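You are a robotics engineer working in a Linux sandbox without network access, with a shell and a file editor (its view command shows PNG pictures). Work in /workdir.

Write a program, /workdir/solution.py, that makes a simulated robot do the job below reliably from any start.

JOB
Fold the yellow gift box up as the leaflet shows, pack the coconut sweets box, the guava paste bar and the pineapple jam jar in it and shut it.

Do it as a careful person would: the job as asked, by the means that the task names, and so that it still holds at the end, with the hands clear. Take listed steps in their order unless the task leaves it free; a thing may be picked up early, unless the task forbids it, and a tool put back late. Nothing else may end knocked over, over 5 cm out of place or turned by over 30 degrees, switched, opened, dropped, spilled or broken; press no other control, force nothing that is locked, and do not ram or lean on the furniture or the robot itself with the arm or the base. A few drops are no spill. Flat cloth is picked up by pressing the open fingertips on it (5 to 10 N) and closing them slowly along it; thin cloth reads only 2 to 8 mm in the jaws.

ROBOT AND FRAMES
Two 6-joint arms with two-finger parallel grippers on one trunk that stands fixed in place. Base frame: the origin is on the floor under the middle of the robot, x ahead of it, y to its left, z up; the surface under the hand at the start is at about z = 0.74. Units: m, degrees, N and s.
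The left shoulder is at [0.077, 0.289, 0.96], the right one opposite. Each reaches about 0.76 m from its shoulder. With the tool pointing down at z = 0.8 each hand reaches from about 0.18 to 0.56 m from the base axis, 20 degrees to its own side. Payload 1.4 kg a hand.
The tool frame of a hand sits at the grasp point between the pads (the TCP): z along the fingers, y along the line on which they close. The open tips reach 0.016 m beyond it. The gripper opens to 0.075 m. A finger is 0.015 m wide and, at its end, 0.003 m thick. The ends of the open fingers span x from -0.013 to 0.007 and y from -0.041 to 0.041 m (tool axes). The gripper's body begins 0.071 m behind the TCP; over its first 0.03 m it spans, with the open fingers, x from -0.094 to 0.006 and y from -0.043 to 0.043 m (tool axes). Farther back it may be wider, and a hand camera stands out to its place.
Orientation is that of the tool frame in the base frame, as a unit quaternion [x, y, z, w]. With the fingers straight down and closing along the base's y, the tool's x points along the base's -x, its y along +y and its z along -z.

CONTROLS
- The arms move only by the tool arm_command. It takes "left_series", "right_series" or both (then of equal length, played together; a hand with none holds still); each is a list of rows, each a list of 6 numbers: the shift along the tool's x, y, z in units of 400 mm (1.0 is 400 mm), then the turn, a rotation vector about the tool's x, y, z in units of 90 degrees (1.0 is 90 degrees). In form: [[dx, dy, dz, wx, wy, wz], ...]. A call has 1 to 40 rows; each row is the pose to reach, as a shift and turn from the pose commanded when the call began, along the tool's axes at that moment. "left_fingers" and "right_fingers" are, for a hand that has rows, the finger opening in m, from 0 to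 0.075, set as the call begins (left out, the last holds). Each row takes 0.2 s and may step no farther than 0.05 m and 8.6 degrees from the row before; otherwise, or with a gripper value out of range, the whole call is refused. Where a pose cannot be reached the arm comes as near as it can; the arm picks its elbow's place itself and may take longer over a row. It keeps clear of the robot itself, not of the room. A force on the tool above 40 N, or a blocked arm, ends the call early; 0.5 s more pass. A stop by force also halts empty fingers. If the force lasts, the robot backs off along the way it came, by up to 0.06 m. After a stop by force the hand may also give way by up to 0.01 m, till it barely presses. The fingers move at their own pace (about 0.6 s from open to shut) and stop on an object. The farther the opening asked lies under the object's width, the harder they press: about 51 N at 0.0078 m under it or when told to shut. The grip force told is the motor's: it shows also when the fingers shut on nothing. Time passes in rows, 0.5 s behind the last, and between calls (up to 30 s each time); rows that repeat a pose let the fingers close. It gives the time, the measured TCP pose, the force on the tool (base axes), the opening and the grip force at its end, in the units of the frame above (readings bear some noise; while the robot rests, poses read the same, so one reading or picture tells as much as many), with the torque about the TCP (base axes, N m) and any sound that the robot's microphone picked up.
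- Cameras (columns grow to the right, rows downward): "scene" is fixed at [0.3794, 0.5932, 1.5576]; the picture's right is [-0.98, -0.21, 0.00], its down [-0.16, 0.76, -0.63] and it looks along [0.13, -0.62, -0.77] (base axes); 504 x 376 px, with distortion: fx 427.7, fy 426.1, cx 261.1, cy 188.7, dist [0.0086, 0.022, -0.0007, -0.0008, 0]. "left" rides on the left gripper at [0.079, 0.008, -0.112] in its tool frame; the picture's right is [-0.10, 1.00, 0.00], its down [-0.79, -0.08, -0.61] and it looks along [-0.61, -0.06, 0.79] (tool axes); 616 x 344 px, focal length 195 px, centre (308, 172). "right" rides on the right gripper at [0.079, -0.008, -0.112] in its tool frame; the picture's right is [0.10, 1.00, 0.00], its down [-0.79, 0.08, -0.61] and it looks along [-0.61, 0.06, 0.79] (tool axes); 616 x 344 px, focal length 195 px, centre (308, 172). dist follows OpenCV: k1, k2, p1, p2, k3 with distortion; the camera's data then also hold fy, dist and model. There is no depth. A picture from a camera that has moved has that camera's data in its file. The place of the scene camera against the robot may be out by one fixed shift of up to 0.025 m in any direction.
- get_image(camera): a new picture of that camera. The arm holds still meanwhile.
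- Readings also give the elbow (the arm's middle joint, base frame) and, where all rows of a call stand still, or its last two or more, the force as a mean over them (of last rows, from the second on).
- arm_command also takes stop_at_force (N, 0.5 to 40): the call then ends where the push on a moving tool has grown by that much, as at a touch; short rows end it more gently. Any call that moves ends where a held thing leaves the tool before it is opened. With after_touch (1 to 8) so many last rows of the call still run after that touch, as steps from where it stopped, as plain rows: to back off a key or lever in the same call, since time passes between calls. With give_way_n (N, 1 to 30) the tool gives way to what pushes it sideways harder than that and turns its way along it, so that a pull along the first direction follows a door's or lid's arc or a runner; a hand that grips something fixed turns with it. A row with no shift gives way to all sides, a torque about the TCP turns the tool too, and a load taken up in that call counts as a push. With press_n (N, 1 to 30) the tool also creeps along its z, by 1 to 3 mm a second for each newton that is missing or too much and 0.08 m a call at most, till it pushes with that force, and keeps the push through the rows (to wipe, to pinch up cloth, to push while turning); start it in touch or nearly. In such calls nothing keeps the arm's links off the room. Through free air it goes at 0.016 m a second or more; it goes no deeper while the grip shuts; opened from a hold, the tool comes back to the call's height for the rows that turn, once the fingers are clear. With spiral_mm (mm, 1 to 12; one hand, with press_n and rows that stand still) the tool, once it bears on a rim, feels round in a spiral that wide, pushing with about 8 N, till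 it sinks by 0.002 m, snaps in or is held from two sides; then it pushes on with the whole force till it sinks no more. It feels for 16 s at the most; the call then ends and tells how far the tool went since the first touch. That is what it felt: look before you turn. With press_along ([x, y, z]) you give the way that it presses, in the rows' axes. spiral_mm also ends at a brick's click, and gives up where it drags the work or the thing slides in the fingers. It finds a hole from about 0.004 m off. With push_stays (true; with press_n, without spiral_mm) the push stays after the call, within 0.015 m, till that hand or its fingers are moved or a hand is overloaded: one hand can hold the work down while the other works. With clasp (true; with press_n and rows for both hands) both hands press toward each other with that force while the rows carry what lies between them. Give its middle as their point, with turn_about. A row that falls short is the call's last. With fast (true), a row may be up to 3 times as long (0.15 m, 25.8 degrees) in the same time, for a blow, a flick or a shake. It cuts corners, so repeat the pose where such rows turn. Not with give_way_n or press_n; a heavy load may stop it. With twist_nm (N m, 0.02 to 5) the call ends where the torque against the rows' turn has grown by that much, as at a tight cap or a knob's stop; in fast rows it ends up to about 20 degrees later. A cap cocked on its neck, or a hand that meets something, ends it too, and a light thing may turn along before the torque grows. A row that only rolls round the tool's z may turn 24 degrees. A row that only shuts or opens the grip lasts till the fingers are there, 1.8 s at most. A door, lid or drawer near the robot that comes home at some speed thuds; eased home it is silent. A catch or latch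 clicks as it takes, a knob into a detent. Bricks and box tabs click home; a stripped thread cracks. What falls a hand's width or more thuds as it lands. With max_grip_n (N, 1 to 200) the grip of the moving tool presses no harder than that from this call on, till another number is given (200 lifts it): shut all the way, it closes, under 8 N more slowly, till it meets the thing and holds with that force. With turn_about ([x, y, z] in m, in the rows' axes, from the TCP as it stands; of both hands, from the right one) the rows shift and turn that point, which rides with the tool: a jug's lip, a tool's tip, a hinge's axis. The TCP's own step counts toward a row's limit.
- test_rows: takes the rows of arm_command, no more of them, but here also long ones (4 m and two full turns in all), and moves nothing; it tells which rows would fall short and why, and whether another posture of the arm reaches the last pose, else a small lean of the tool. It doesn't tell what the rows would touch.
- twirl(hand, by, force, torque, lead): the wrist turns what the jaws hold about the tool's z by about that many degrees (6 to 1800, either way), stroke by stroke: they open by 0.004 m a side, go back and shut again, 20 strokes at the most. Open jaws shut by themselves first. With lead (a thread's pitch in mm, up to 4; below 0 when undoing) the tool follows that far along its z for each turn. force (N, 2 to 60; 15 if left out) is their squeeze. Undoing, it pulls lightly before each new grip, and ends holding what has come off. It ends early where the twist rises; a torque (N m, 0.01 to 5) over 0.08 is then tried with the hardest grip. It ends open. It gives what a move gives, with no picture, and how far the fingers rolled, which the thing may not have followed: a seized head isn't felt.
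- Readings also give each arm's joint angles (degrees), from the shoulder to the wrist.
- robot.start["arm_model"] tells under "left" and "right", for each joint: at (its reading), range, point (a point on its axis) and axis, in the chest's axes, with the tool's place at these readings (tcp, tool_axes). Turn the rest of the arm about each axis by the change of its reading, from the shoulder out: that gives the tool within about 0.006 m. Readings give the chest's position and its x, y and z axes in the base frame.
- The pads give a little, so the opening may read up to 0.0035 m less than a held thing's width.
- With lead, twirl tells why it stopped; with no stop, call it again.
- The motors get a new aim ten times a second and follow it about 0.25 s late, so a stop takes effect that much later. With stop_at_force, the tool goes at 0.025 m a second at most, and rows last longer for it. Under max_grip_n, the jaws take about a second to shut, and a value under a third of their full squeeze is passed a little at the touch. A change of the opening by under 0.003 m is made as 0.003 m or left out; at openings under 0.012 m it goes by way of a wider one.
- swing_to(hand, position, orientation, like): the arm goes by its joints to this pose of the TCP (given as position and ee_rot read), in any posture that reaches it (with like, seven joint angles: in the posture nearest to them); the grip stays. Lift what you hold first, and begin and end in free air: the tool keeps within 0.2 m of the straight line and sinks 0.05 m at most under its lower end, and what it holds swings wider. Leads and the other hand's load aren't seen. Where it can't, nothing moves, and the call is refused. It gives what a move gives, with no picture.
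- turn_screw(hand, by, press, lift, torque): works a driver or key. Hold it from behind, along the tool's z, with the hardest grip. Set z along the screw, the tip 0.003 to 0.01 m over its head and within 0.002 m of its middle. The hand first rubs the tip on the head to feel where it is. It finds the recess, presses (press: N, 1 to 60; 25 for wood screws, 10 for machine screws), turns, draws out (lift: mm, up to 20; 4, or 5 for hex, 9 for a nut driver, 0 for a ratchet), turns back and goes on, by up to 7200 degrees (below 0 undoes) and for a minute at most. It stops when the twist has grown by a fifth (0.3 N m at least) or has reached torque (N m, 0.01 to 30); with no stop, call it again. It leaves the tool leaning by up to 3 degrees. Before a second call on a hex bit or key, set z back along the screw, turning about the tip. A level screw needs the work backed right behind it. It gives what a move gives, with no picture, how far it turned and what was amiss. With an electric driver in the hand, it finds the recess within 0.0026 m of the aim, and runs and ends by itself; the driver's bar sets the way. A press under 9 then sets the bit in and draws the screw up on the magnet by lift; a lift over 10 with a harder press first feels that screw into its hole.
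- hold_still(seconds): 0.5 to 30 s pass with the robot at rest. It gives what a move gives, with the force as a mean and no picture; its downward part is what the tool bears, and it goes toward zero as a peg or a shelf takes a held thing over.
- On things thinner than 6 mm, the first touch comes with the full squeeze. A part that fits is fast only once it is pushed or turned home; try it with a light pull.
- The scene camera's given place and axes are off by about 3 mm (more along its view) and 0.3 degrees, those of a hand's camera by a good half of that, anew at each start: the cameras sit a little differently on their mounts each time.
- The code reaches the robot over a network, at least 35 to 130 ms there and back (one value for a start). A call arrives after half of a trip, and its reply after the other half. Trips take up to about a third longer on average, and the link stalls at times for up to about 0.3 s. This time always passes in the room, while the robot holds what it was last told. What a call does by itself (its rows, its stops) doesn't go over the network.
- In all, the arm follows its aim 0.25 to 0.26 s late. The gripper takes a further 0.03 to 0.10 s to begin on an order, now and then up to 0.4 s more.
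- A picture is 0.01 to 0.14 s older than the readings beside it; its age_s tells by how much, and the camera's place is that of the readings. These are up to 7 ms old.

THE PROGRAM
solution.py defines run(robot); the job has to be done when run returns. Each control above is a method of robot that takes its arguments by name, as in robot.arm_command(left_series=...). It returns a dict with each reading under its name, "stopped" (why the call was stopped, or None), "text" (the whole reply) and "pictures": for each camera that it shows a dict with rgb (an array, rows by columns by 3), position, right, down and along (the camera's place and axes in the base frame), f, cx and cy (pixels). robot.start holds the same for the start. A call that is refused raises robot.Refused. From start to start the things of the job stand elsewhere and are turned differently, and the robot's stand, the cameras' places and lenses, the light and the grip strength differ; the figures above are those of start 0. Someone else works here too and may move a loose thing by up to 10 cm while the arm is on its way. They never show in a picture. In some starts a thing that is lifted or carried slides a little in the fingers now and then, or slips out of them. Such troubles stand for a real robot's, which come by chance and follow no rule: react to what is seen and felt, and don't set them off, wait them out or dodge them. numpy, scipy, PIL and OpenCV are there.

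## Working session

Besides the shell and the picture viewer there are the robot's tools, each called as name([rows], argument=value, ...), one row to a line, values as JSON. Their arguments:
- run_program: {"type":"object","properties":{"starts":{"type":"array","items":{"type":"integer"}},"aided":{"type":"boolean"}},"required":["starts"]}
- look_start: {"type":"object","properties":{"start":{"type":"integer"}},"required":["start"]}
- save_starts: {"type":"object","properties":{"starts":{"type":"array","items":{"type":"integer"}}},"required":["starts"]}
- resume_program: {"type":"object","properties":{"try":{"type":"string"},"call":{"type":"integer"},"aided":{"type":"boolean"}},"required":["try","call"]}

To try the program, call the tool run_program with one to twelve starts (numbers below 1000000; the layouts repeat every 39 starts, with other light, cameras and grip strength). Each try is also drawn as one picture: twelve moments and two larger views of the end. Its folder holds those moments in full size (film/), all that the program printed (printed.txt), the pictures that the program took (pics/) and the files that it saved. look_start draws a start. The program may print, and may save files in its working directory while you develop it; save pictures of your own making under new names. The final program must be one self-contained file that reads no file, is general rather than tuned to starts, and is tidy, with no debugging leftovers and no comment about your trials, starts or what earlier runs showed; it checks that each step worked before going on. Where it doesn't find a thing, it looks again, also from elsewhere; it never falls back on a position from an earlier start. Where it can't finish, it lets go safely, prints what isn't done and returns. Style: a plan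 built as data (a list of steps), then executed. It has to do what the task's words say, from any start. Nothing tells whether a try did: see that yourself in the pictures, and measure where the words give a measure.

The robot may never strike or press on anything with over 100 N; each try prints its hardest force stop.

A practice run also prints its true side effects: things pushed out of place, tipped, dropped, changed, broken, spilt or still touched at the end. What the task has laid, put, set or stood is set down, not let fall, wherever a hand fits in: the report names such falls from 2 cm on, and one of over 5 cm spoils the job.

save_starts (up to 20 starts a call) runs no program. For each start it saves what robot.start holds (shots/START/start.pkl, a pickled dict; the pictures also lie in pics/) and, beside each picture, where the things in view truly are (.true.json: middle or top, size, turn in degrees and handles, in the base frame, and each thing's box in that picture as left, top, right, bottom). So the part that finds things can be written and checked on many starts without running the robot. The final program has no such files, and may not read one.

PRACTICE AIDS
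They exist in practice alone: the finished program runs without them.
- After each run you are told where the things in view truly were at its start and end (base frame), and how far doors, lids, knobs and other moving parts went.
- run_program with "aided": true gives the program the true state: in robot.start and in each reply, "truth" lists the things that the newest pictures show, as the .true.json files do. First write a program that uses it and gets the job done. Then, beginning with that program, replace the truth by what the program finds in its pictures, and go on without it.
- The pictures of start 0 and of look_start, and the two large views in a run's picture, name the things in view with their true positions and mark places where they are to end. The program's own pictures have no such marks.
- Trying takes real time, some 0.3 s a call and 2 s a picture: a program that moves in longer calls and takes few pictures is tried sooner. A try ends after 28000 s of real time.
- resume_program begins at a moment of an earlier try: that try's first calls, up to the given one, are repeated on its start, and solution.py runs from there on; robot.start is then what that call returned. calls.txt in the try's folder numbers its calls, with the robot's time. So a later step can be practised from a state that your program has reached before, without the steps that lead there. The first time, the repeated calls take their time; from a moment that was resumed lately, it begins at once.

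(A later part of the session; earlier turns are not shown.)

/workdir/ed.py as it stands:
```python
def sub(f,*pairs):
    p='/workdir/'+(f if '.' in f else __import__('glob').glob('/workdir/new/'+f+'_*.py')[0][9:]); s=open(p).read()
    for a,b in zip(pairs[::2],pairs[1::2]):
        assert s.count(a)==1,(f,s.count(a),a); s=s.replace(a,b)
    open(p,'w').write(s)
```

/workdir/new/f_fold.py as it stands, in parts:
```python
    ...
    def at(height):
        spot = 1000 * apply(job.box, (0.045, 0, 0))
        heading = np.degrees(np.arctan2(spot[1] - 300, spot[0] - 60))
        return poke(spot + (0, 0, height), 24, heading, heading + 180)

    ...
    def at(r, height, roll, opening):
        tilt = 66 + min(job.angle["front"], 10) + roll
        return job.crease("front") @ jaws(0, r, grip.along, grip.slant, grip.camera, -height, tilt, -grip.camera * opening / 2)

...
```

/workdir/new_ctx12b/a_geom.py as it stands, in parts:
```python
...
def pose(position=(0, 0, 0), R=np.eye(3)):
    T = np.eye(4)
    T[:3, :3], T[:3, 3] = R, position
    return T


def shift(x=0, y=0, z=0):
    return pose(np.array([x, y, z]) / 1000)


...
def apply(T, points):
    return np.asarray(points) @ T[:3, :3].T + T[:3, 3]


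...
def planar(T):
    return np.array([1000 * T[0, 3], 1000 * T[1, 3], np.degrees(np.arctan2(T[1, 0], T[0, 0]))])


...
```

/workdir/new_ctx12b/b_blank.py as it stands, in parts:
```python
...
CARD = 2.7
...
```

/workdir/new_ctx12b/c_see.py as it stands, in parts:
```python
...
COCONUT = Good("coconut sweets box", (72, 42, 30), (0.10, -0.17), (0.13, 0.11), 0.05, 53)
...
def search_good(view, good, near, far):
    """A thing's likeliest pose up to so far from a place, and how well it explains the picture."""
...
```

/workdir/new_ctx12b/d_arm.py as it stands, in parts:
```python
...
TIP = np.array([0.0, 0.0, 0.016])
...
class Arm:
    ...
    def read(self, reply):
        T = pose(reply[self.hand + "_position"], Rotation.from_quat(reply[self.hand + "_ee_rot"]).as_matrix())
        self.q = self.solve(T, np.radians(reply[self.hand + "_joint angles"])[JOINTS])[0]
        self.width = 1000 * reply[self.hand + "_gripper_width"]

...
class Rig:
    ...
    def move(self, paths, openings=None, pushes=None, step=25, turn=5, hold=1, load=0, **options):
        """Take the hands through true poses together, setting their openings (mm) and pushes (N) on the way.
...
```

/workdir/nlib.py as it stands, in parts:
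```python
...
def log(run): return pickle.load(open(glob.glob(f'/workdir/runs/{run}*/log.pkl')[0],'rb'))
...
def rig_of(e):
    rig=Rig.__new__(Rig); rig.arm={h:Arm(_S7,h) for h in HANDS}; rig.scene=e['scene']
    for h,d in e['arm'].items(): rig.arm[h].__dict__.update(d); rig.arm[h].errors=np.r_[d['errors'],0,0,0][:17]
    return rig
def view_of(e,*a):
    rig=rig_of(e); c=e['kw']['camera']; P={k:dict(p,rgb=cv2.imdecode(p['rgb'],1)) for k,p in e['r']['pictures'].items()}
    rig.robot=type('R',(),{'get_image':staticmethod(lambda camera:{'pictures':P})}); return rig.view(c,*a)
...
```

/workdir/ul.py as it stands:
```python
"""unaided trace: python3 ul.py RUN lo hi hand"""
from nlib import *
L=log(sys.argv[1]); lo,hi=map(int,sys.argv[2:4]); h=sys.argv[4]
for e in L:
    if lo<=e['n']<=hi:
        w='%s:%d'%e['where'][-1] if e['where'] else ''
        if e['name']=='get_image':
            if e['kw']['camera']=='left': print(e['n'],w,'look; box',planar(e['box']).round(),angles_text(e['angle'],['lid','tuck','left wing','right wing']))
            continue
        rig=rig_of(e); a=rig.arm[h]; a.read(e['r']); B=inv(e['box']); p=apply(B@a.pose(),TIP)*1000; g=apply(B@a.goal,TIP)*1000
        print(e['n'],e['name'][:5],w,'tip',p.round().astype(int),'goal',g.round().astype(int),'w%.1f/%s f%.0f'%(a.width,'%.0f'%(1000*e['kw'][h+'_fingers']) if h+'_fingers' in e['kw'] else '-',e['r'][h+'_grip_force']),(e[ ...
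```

```bash
cd /workdir && cat > x5.py <<'E'
from nlib import *
from multiprocessing import Pool
G=[COCONUT,COCONUT._replace(colour=(0.06,-0.13),spread=(0.15,0.14),ink=0.045),COCONUT._replace(colour=(0.07,-0.14),spread=(0.15,0.14),ink=0.045)]
def work(run):
    L=log(run); es=[e for e in L if e['step']==13 and e['name']=='get_image' and e['where'] and e['where'][0][0]=='pack']
    if not es: return None
    e=es[-1]; v=view_of(e); slot=e['box']@shift(6,53,CARD)
    fs=[search_good(v,g,slot,30) for g in G]
    return run,[(round(f[1],2),planar(inv(slot)@f[0])[:2].round().tolist()) for f in fs]
runs=[d.split('/')[1] for d in sorted(glob.glob('runs/09[56]*/log.pkl')+glob.glob('runs/104*/log.pkl'))]
with Pool(2) as p:
    for r in p.map(work,runs):
        if r: print(r[0],*[(float(a),b) for a,b in r[1]])
E
time python3 x5.py
```

```text
095_start213 (0.88, [-13.0, -7.0]) (0.88, [-13.0, -7.0]) (0.88, [-13.0, -7.0])
095_start214 (0.87, [-12.0, -8.0]) (0.87, [-12.0, -8.0]) (0.87, [-12.0, -8.0])
095_start215 (0.88, [-13.0, -7.0]) (0.88, [-13.0, -7.0]) (0.88, [-13.0, -7.0])
095_start216 (0.6, [0.0, 3.0]) (0.52, [-12.0, -1.0]) (0.6, [-10.0, 1.0])
095_start217 (0.87, [-12.0, -6.0]) (0.87, [-12.0, -6.0]) (0.87, [-12.0, -6.0])
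095_start218 (0.89, [-7.0, -7.0]) (0.89, [-7.0, -7.0]) (0.89, [-7.0, -7.0])
095_start219 (0.87, [-14.0, -5.0]) (0.87, [-14.0, -5.0]) (0.87, [-14.0, -5.0])
095_start220 (0.87, [-8.0, -7.0]) (0.84, [-9.0, -7.0]) (0.87, [-8.0, -7.0])
096_start221 (0.87, [-11.0, -6.0]) (0.87, [-11.0, -6.0]) (0.87, [-11.0, -6.0])
096_start222 (0.89, [-7.0, -5.0]) (0.83, [-9.0, -4.0]) (0.87, [-8.0, -4.0])
096_start223 (0.89, [-7.0, -5.0]) (0.89, [-7.0, -5.0]) (0.89, [-7.0, -5.0])
096_start225 (0.89, [-11.0, -6.0]) (0.89, [-10.0, -6.0]) (0.89, [-10.0, -6.0])
096_start226 (0.89, [-14.0, -7.0]) (0.89, [-14.0, -7.0]) (0.89, [-14.0, -7.0])
096_start228 (0.87, [-13.0, -7.0]) (0.87, [-13.0, -7.0]) (0.87, [-13.0, -7.0])
096_start229 (0.88, [-3.0, -4.0]) (0.88, [-3.0, -4.0]) (0.88, [-3.0, -4.0])
096_start230 (0.88, [-7.0, -5.0]) (0.88, [-10.0, -6.0]) (0.88, [-10.0, -6.0])
104_start231 (0.91, [-5.0, -6.0]) (0.84, [-6.0, -6.0]) (0.89, [-6.0, -6.0])
104_start232 (0.91, [-2.0, -5.0]) (0.91, [-2.0, -5.0]) (0.91, [-2.0, -5.0])
104_start233 (0.92, [1.0, -4.0]) (0.93, [-3.0, -6.0]) (0.93, [-3.0, -6.0])
104_start234 (0.89, [-5.0, -7.0]) (0.89, [-5.0, -7.0]) (0.89, [-5.0, -7.0])
104_start235 (0.88, [-10.0, -4.0]) (0.88, [-10.0, -4.0]) (0.88, [-10.0, -4.0])
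104_start236 (0.85, [-8.0, -3.0]) (0.78, [-8.0, -3.0]) (0.82, [-8.0, -3.0])
104_start237 (0.87, [-6.0, -5.0]) (0.73, [-7.0, -5.0]) (0.8, [-3.0, -4.0])
104_start238 (0.89, [-3.0, -7.0]) (0.89, [-3.0, -7.0]) (0.89, [-6.0, -8.0])
104_start239 (0.88, [-6.0, -8.0]) (0.88, [-7.0, -8.0]) (0.88, [-7.0, -8.0])
104_start240 (0.9, [-5.0, -5.0]) (0.9, [-5.0, -5.0]) (0.9, [-5.0, -5.0])
real	0m34.682s
user	0m56.814s
sys	0m2.328s
```

```bash
cd /workdir && python3 ul.py 104_start231 598 614 right; python3 ul.py 104_start232 0 9999 right | grep press_lid; python3 - <<'E'
import sys; sys.path.insert(0,'/workdir')
from nlib import *
for d in sorted(glob.glob('runs/09[56]*/log.pkl')+glob.glob('runs/104*/log.pkl')):
    L=log(d.split('/')[1]); es=[e for e in L if e['step']==21 and e['name']=='arm_command' and e['where'] and e['where'][0][0]=='press_lid']
    if len(es)>1:
        out=[]
        for e in es[:2]:
            rig=rig_of(e); a=rig.arm['right']; a.read(e['r']); B=inv(e['box']); out.append(((apply(B@a.pose(),TIP)*1000).round(),np.array(e['r']['right_wrist_force']).round()))
        print(d.split('/')[1],*out,'lid %.0f'%es[0]['angle']['lid'])
E
```

```text
598 arm_c shut_lid:1433 tip [-320 -191  191] goal [-318 -193  190] w26.0/- f0 
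599 shut_lid:1434 look; box [417. 132.  45.] lid89 tuck90 Lw91 Rw100
602 arm_c press_lid:1442 tip [-37   3 124] goal [-35   0 125] w0.0/0 f11 
603 press_lid:1442 look; box [416. 134.  46.] lid100 tuck90 Lw91 Rw100
606 arm_c press_lid:1443 tip [-39   0  69] goal [-35   0  70] w0.0/- f11 
607 arm_c press_lid:1444 tip [-45   0  52] goal [-35   0  53] w0.0/- f10 row 5 (right hand): the force on the tool passed 
608 swing press_lid:1444 tip [-44   1  53] goal [-35   0  53] w0.0/- f0 
609 arm_c withdraw:837 tip [-44  -1  52] goal [-44   1  53] w0.0/0 f0 
610 arm_c withdraw:838 tip [-59   0 126] goal [-58   1 130] w0.0/- f0 
611 arm_c withdraw:840 tip [-317 -194  192] goal [-318 -194  190] w0.0/- f0 
612 look:1566 look; box [416. 133.  45.] lid102 tuck90 Lw91 Rw100
615 arm_c press_lid:1442 tip [-37   4 126] goal [-35   0 125] w0.0/0 f7 
616 press_lid:1442 look; box [420. 132.  45.] lid88 tuck90 Lw84 Rw90
619 arm_c press_lid:1443 tip [-40  -1  69] goal [-35   0  70] w0.0/- f7 
620 arm_c press_lid:1444 tip [-44  -2  51] goal [-35   0  53] w0.0/- f6 
621 arm_c press_lid:1445 tip [-31   2 126] goal [-35   0 125] w0.0/- f6 
622 arm_c press_lid:1446 tip [-318 -192  189] goal [-316 -194  190] w0.0/- f7 
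623 press_lid:1447 look; box [419. 130.  44.] lid87 tuck90 Lw84 Rw90
095_start213 (array([-37.,  -1.,  70.]), array([1., 0., 1.])) (array([-44.,  -2.,  50.]), array([ 0., -2., 13.])) lid 102
095_start214 (array([-36.,  -0.,  68.]), array([-0., -0.,  2.])) (array([-44.,  -1.,  52.]), array([-0.,  1., 15.])) lid 105
095_start215 (array([-38.,  -2.,  69.]), array([0., 1., 1.])) (array([-44.,  -1.,  51.]), array([-0.,  0., 13.])) lid 88
095_start216 (array([-38.,   1.,  69.]), array([0., 1., 0.])) (array([-44.,   0.,  52.]), array([-1., -1., 14.])) lid 104
095_start217 (array([-38.,  -1.,  70.]), array([0., 1., 0.])) (array([-48.,  -1.,  48.]), array([-1.,  1., 15.])) lid 103
095_start218 (array([-37.,  -0.,  69.]), array([0., 0., 1.])) (array([-44.,  -1.,  51.]), array([-1., -0., 12.])) lid 103
095_start219 (array([-38.,  -1.,  69.]), array([0., 0., 1.])) (array([-48.,  -2.,  51.]), array([-1., -2., 12.])) lid 103
095_start220 (array([-36.,   1.,  73.]), array([0., 1., 1.])) (array([-38.,   1.,  50.]), array([-1.,  2., 13.])) lid 79
096_start221 (array([-38.,   2.,  68.]), array([-1., -1.,  1.])) (array([-44.,  -1.,  51.]), array([-3.,  0., 13.])) lid 104
096_start222 (array([-39.,  -1.,  66.]), array([0., 1., 1.])) (array([-41.,  -1.,  51.]), array([-1., -0., 13.])) lid 106
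096_start223 (array([-37.,   1.,  69.]), array([1., 0., 1.])) (array([-45.,  -0.,  51.]), array([-2.,  0., 15.])) lid 106
096_start226 (array([-38.,   2.,  70.]), array([-0.,  1.,  1.])) (array([-47.,   0.,  50.]), array([-1., -0., 12.])) lid 96
096_start228 (array([-38.,   0.,  69.]), array([0., 1., 1.])) (array([-46.,   0.,  51.]), array([-0., -1., 12.])) lid 92
096_start229 (array([-37.,   0.,  69.]), array([ 1.,  0., -1.])) (array([-44.,  -0.,  52.]), array([-1., -1., 13.])) lid 87
096_start230 (array([-37.,  -0.,  68.]), array([0., 0., 0.])) (array([-45.,   1.,  51.]), array([-0., -0., 13.])) lid 88
104_start231 (array([-39.,   0.,  69.]), array([0., 1., 1.])) (array([-45.,  -0.,  52.]), array([-1., -0.,  3.])) lid 102
104_start232 (array([-40.,  -1.,  69.]), array([-0.,  0.,  1.])) (array([-44.,  -2.,  51.]), array([-1., -0., 13.])) lid 87
104_start233 (array([-36.,  -2.,  70.]), array([1., 0., 1.])) (array([-44.,  -3.,  51.]), array([ 0.,  0., 13.])) lid 102
104_start234 (array([-37.,   2.,  68.]), array([0., 0., 2.])) (array([-44.,   3.,  52.]), array([-1.,  1., 13.])) lid 87
104_start235 (array([-37.,  -0.,  68.]), array([-0.,  0.,  1.])) (array([-44.,  -1.,  48.]), array([-1.,  1., 13.])) lid 104
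104_start236 (array([-38.,   1.,  69.]), array([ 0., -0.,  0.])) (array([-47.,   1.,  48.]), array([-0.,  0., 13.])) lid 104
104_start237 (array([-37.,  -0.,  70.]), array([1., 0., 1.])) (array([-43.,   0.,  52.]), array([ 0.,  1., 14.])) lid 103
104_start238 (array([-38.,   2.,  69.]), array([ 0., -0.,  1.])) (array([-43.,   4.,  50.]), array([-1.,  1., 13.])) lid 106
104_start239 (array([-37.,   0.,  70.]), array([1., 0., 0.])) (array([-44.,  -1.,  50.]), array([-1., -0., 13.])) lid 107
104_start240 (array([-38.,   0.,  70.]), array([-0., -0.,  0.])) (array([-44.,  -1.,  52.]), array([-2., -1., 13.])) lid 87
```

```bash
cd /workdir && cp -r new new_ctx13a && python3 - <<'E'
from ed import sub
sub('c','(72, 42, 30), (0.10, -0.17), (0.13, 0.11), 0.05, 53)','(72, 42, 30), (0.07, -0.14), (0.15, 0.14), 0.045, 53)')
sub('h','''    job.move("right", at(70))
    job.move("right", at(53), push=(0, 0, -8), step=4, hold=5)
''','''    job.move("right", at(65), hold=2)
    job.move("right", at(53), push=(0, 0, -7), step=1.2, hold=5)
''')
E
cat > x6.py <<'E'
from nlib import *
F=pickle.load(open('finds.pkl','rb'))
for k in F:
    if k[1]==COCONUT.name and k[0] in('104_start235','104_start233','089_start211','104_start239'):
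        T,s=search_good(view_of(F[k]),COCONUT,pose((0.51,-0.21,0.75)),170); print(k[0],planar(T).round(),s)
E
python3 x6.py
```

```text
089_start211 [ 601. -180.  124.] 0.6634174263542286
104_start233 [ 588. -181.  107.] 0.5155162244284286
104_start235 [ 594. -200.  112.] 0.6601718553579576
104_start239 [ 560. -196.  105.] 0.7549644347283277
```

View /workdir/runs/104_start231/film.png

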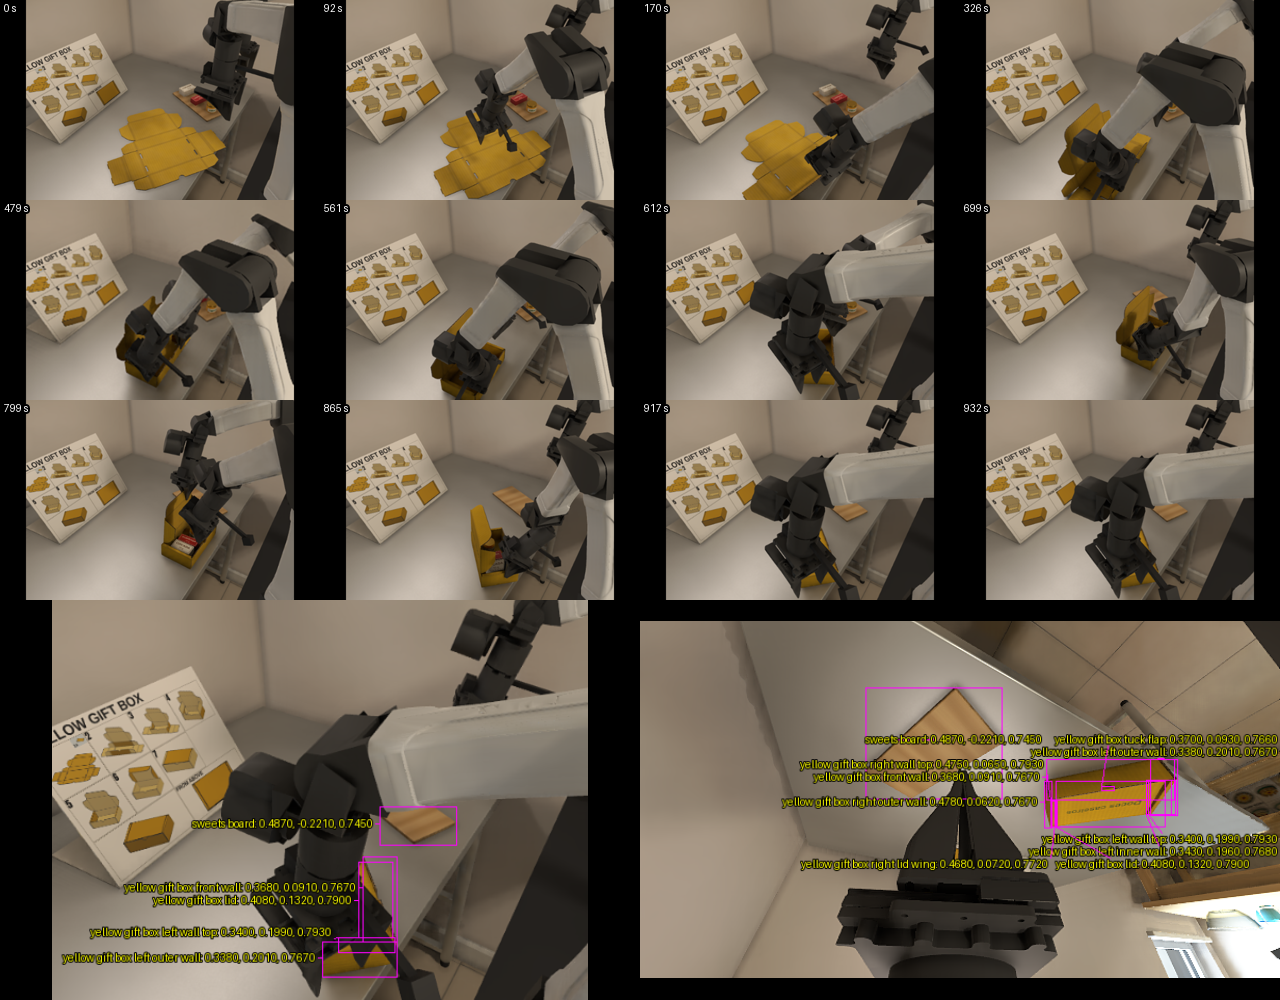

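```bash
cd /workdir && ls v | head -50; python3 - <<'E'
import cv2
im=cv2.imread('runs/104_start231/film/00_0s.png'); print(im.shape)
h,w=im.shape[:2]
c=im[int(.14*h):int(.76*h),0:int(.42*w)]
cv2.imwrite('v/a.png',cv2.resize(c,None,fx=3.5,fy=3.5,interpolation=cv2.INTER_CUBIC))
E
```

```text
a.png
blank.png
blank_raw.png
half.png
half_raw.png
leaf.png
m1.png
s0.png
top.png
(400, 640, 3)
```

View /workdir/v/a.png

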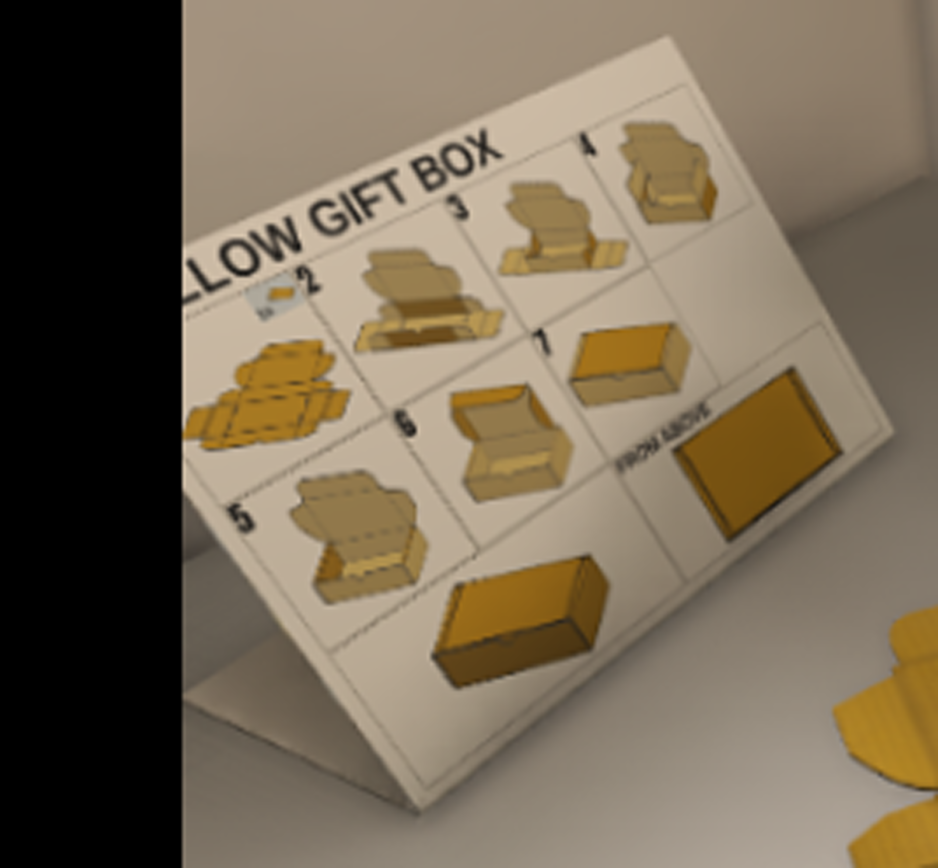

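```bash
cd /workdir && ./nmk final && python3 - <<'E'
import ast,re
src=open('solution.py').read(); t=ast.parse(src)
names=set()
for n in ast.walk(t):
    if isinstance(n,(ast.FunctionDef,ast.ClassDef)): names.add(n.name)
    if isinstance(n,ast.Name) and isinstance(n.ctx,ast.Store): names.add(n.id)
    if isinstance(n,ast.Attribute) and isinstance(n.ctx,ast.Store): names.add(n.attr)
    if isinstance(n,ast.alias): names.add(n.asname or n.name)
print('once:',[n for n in names if len(re.findall(r'\b'+re.escape(n)+r'\b',src))<2])
for f in ast.walk(t):
    if isinstance(f,ast.FunctionDef):
        st={n.id for n in ast.walk(f) if isinstance(n,ast.Name) and isinstance(n.ctx,ast.Store)}|{a.arg for a in f.args.args}
        ld={n.id for n in ast.walk(f) if isinstance(n,ast.Name) and isinstance(n.ctx,ast.Load)}
        if st-ld-{'_','self'}: print('unused in',f.name,st-ld-{'_'})
L=src.split('\n'); print(len(L),'lines; >120:',sum(len(l)>120 for l in L),'>130:',sum(len(l)>130 for l in L))
print('no docstring:',[f.name for f in ast.walk(t) if isinstance(f,ast.FunctionDef) and not ast.get_docstring(f) and f.end_lineno-f.lineno>2])
for i,l in enumerate(L):
    if len(l)>120: print(i+1,len(l),l.strip()[:60])
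E
python3 -c "import black" ; python3 -c "import pyflakes"; cat ed.py
```

```text
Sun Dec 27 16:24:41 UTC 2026
once: []
1522 lines; >120: 38 >130: 8
no docstring: ['pose', 'stays_rolled', 'move_good', 'prepare', 'check', 'run', '__init__', 'score', 'contrast', '__init__', 'read', '__init__', 'call', 'view', 'follow', '__init__', 'gripping', 'shut_on_card', 'pinch', 'misses', 'at', 'miss', 'at', 'nudge', 'slide']
136 122 "front": Panel("base", (-56.5, 0), (-1, 0), both_halves([(-5
246 123 x, y = (x * scale + 2 * p1 * x * y + p2 * (r2 + 2 * x * x), 
259 123 cv2.fillConvexPoly(mask, cv2.convexHull(np.round(np.clip(pix
300 124 slopes = np.stack([np.sum((self.project(points + 1e-4 * e)[0
414 126 facing = np.sum((placed(poses, foot + outward) - placed(pose
473 122 FINGER = np.array([(x, y, z) for z, back, thick in ((17, -7,
543 123 """The links' angles for a true pose, and their leeway. An a
545 128 found, leeway = self.solve(pose(short / 1000 * unit(self.poi
570 122 target = q + FRICTION * heading + np.sum(np.cross(apply(goal
640 128 plans = {h: self.arm[h].commands(p, np.linspace(self.arm[h].
641 129 rows = in_step({hand: [self.arm[hand].command] + plan[0] + p
647 125 count = min(next((i for i, D in enumerate(part) if norm(rotv
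663 121 self.call("swing_to", hand=hand, position=now[hand + "_posit
675 125 # A pinch on a panel: where the jaws sit on it; their openin
702 132 self.rig.move({hand: path}, None if opening is None else {ha
753 130 return shift(z=up) @ crease @ jaws(angle, grip.r + out, grip
792 125 self.move(self.grip.hand, [self.holding(between(self.box, go
949 130 return np.array([job.edge - 19 + np.dot(cs((yaw + turned) / 
977 127 return job.crease("front") @ jaws(0, r, grip.along, grip.sla
1010 121 """Pin the base with one hand, and push the back wall over w
1018 133 job.move("right", finger(polar(63, angle, 0, 3), lean), push
1036 124 job.move("right", [finger((225, 0, 20))] * (start >= 8) + [T
1045 139 job.move("left", [pin(3), pin(3) @ shift(z=-65), job.box @ p
1081 137 job.move(side, [at(a) for a in (138, 118, 98, 78)] + [at(78,
1119 125 points = [108 * np.array(cs(a)) - (15, 18) for a in (20, 35)
1121 126 job.move(side, [at_side(job, side, on_inner_wall(a, 5, 26, o
1161 137 job.move(side, at_side(job, side, tip, lean, norm(span)), no
1168 134 job.move(side, [at_side(job, side, on_inner_wall(a, 8, 25, o
1173 121 shut_like_book(job, side, 0, (90, 24, 22, 4), (110, 25, 20, 
1177 122 """Straddle a side wall that is curled already, push it upri
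1189 122 """Squeeze the rolled wall flat, then slide the fingers down
1239 121 job.angle.update({**side_wall(side, 90, LOCKED), side + " fr
1353 138 job.move("right", [slot_of(job, good) @ poke(at, 40, 0, 180)
1418 131 for lid, tuck, along in ((14, 112, 7), (14, 126, 8), (14, 14
1427 126 for u, z, lid, force in ((-40, 58, 75, 2), (-50, 60, 75, 2.2
1466 123 for side, hold in (("right", HELD_LEFT), ("left", HELD_RIGHT
1475 123 Step("fold the right wing in", fold_flap, ("right wing",), L
1476 121 Step("fold the left wing in", fold_flap, ("left wing",), LID
def sub(f,*pairs):
    p='/workdir/'+(f if '.' in f else __import__('glob').glob('/workdir/new/'+f+'_*.py')[0][9:]); s=open(p).read()
    for a,b in zip(pairs[::2],pairs[1::2]):
        assert s.count(a)==1,(f,s.count(a),a); s=s.replace(a,b)
    open(p,'w').write(s)Traceback (most recent call last):
  File "<string>", line 1, in <module>
    import black
ModuleNotFoundError: No module named 'black'
Traceback (most recent call last):
  File "<string>", line 1, in <module>
    import pyflakes
ModuleNotFoundError: No module named 'pyflakes'
```

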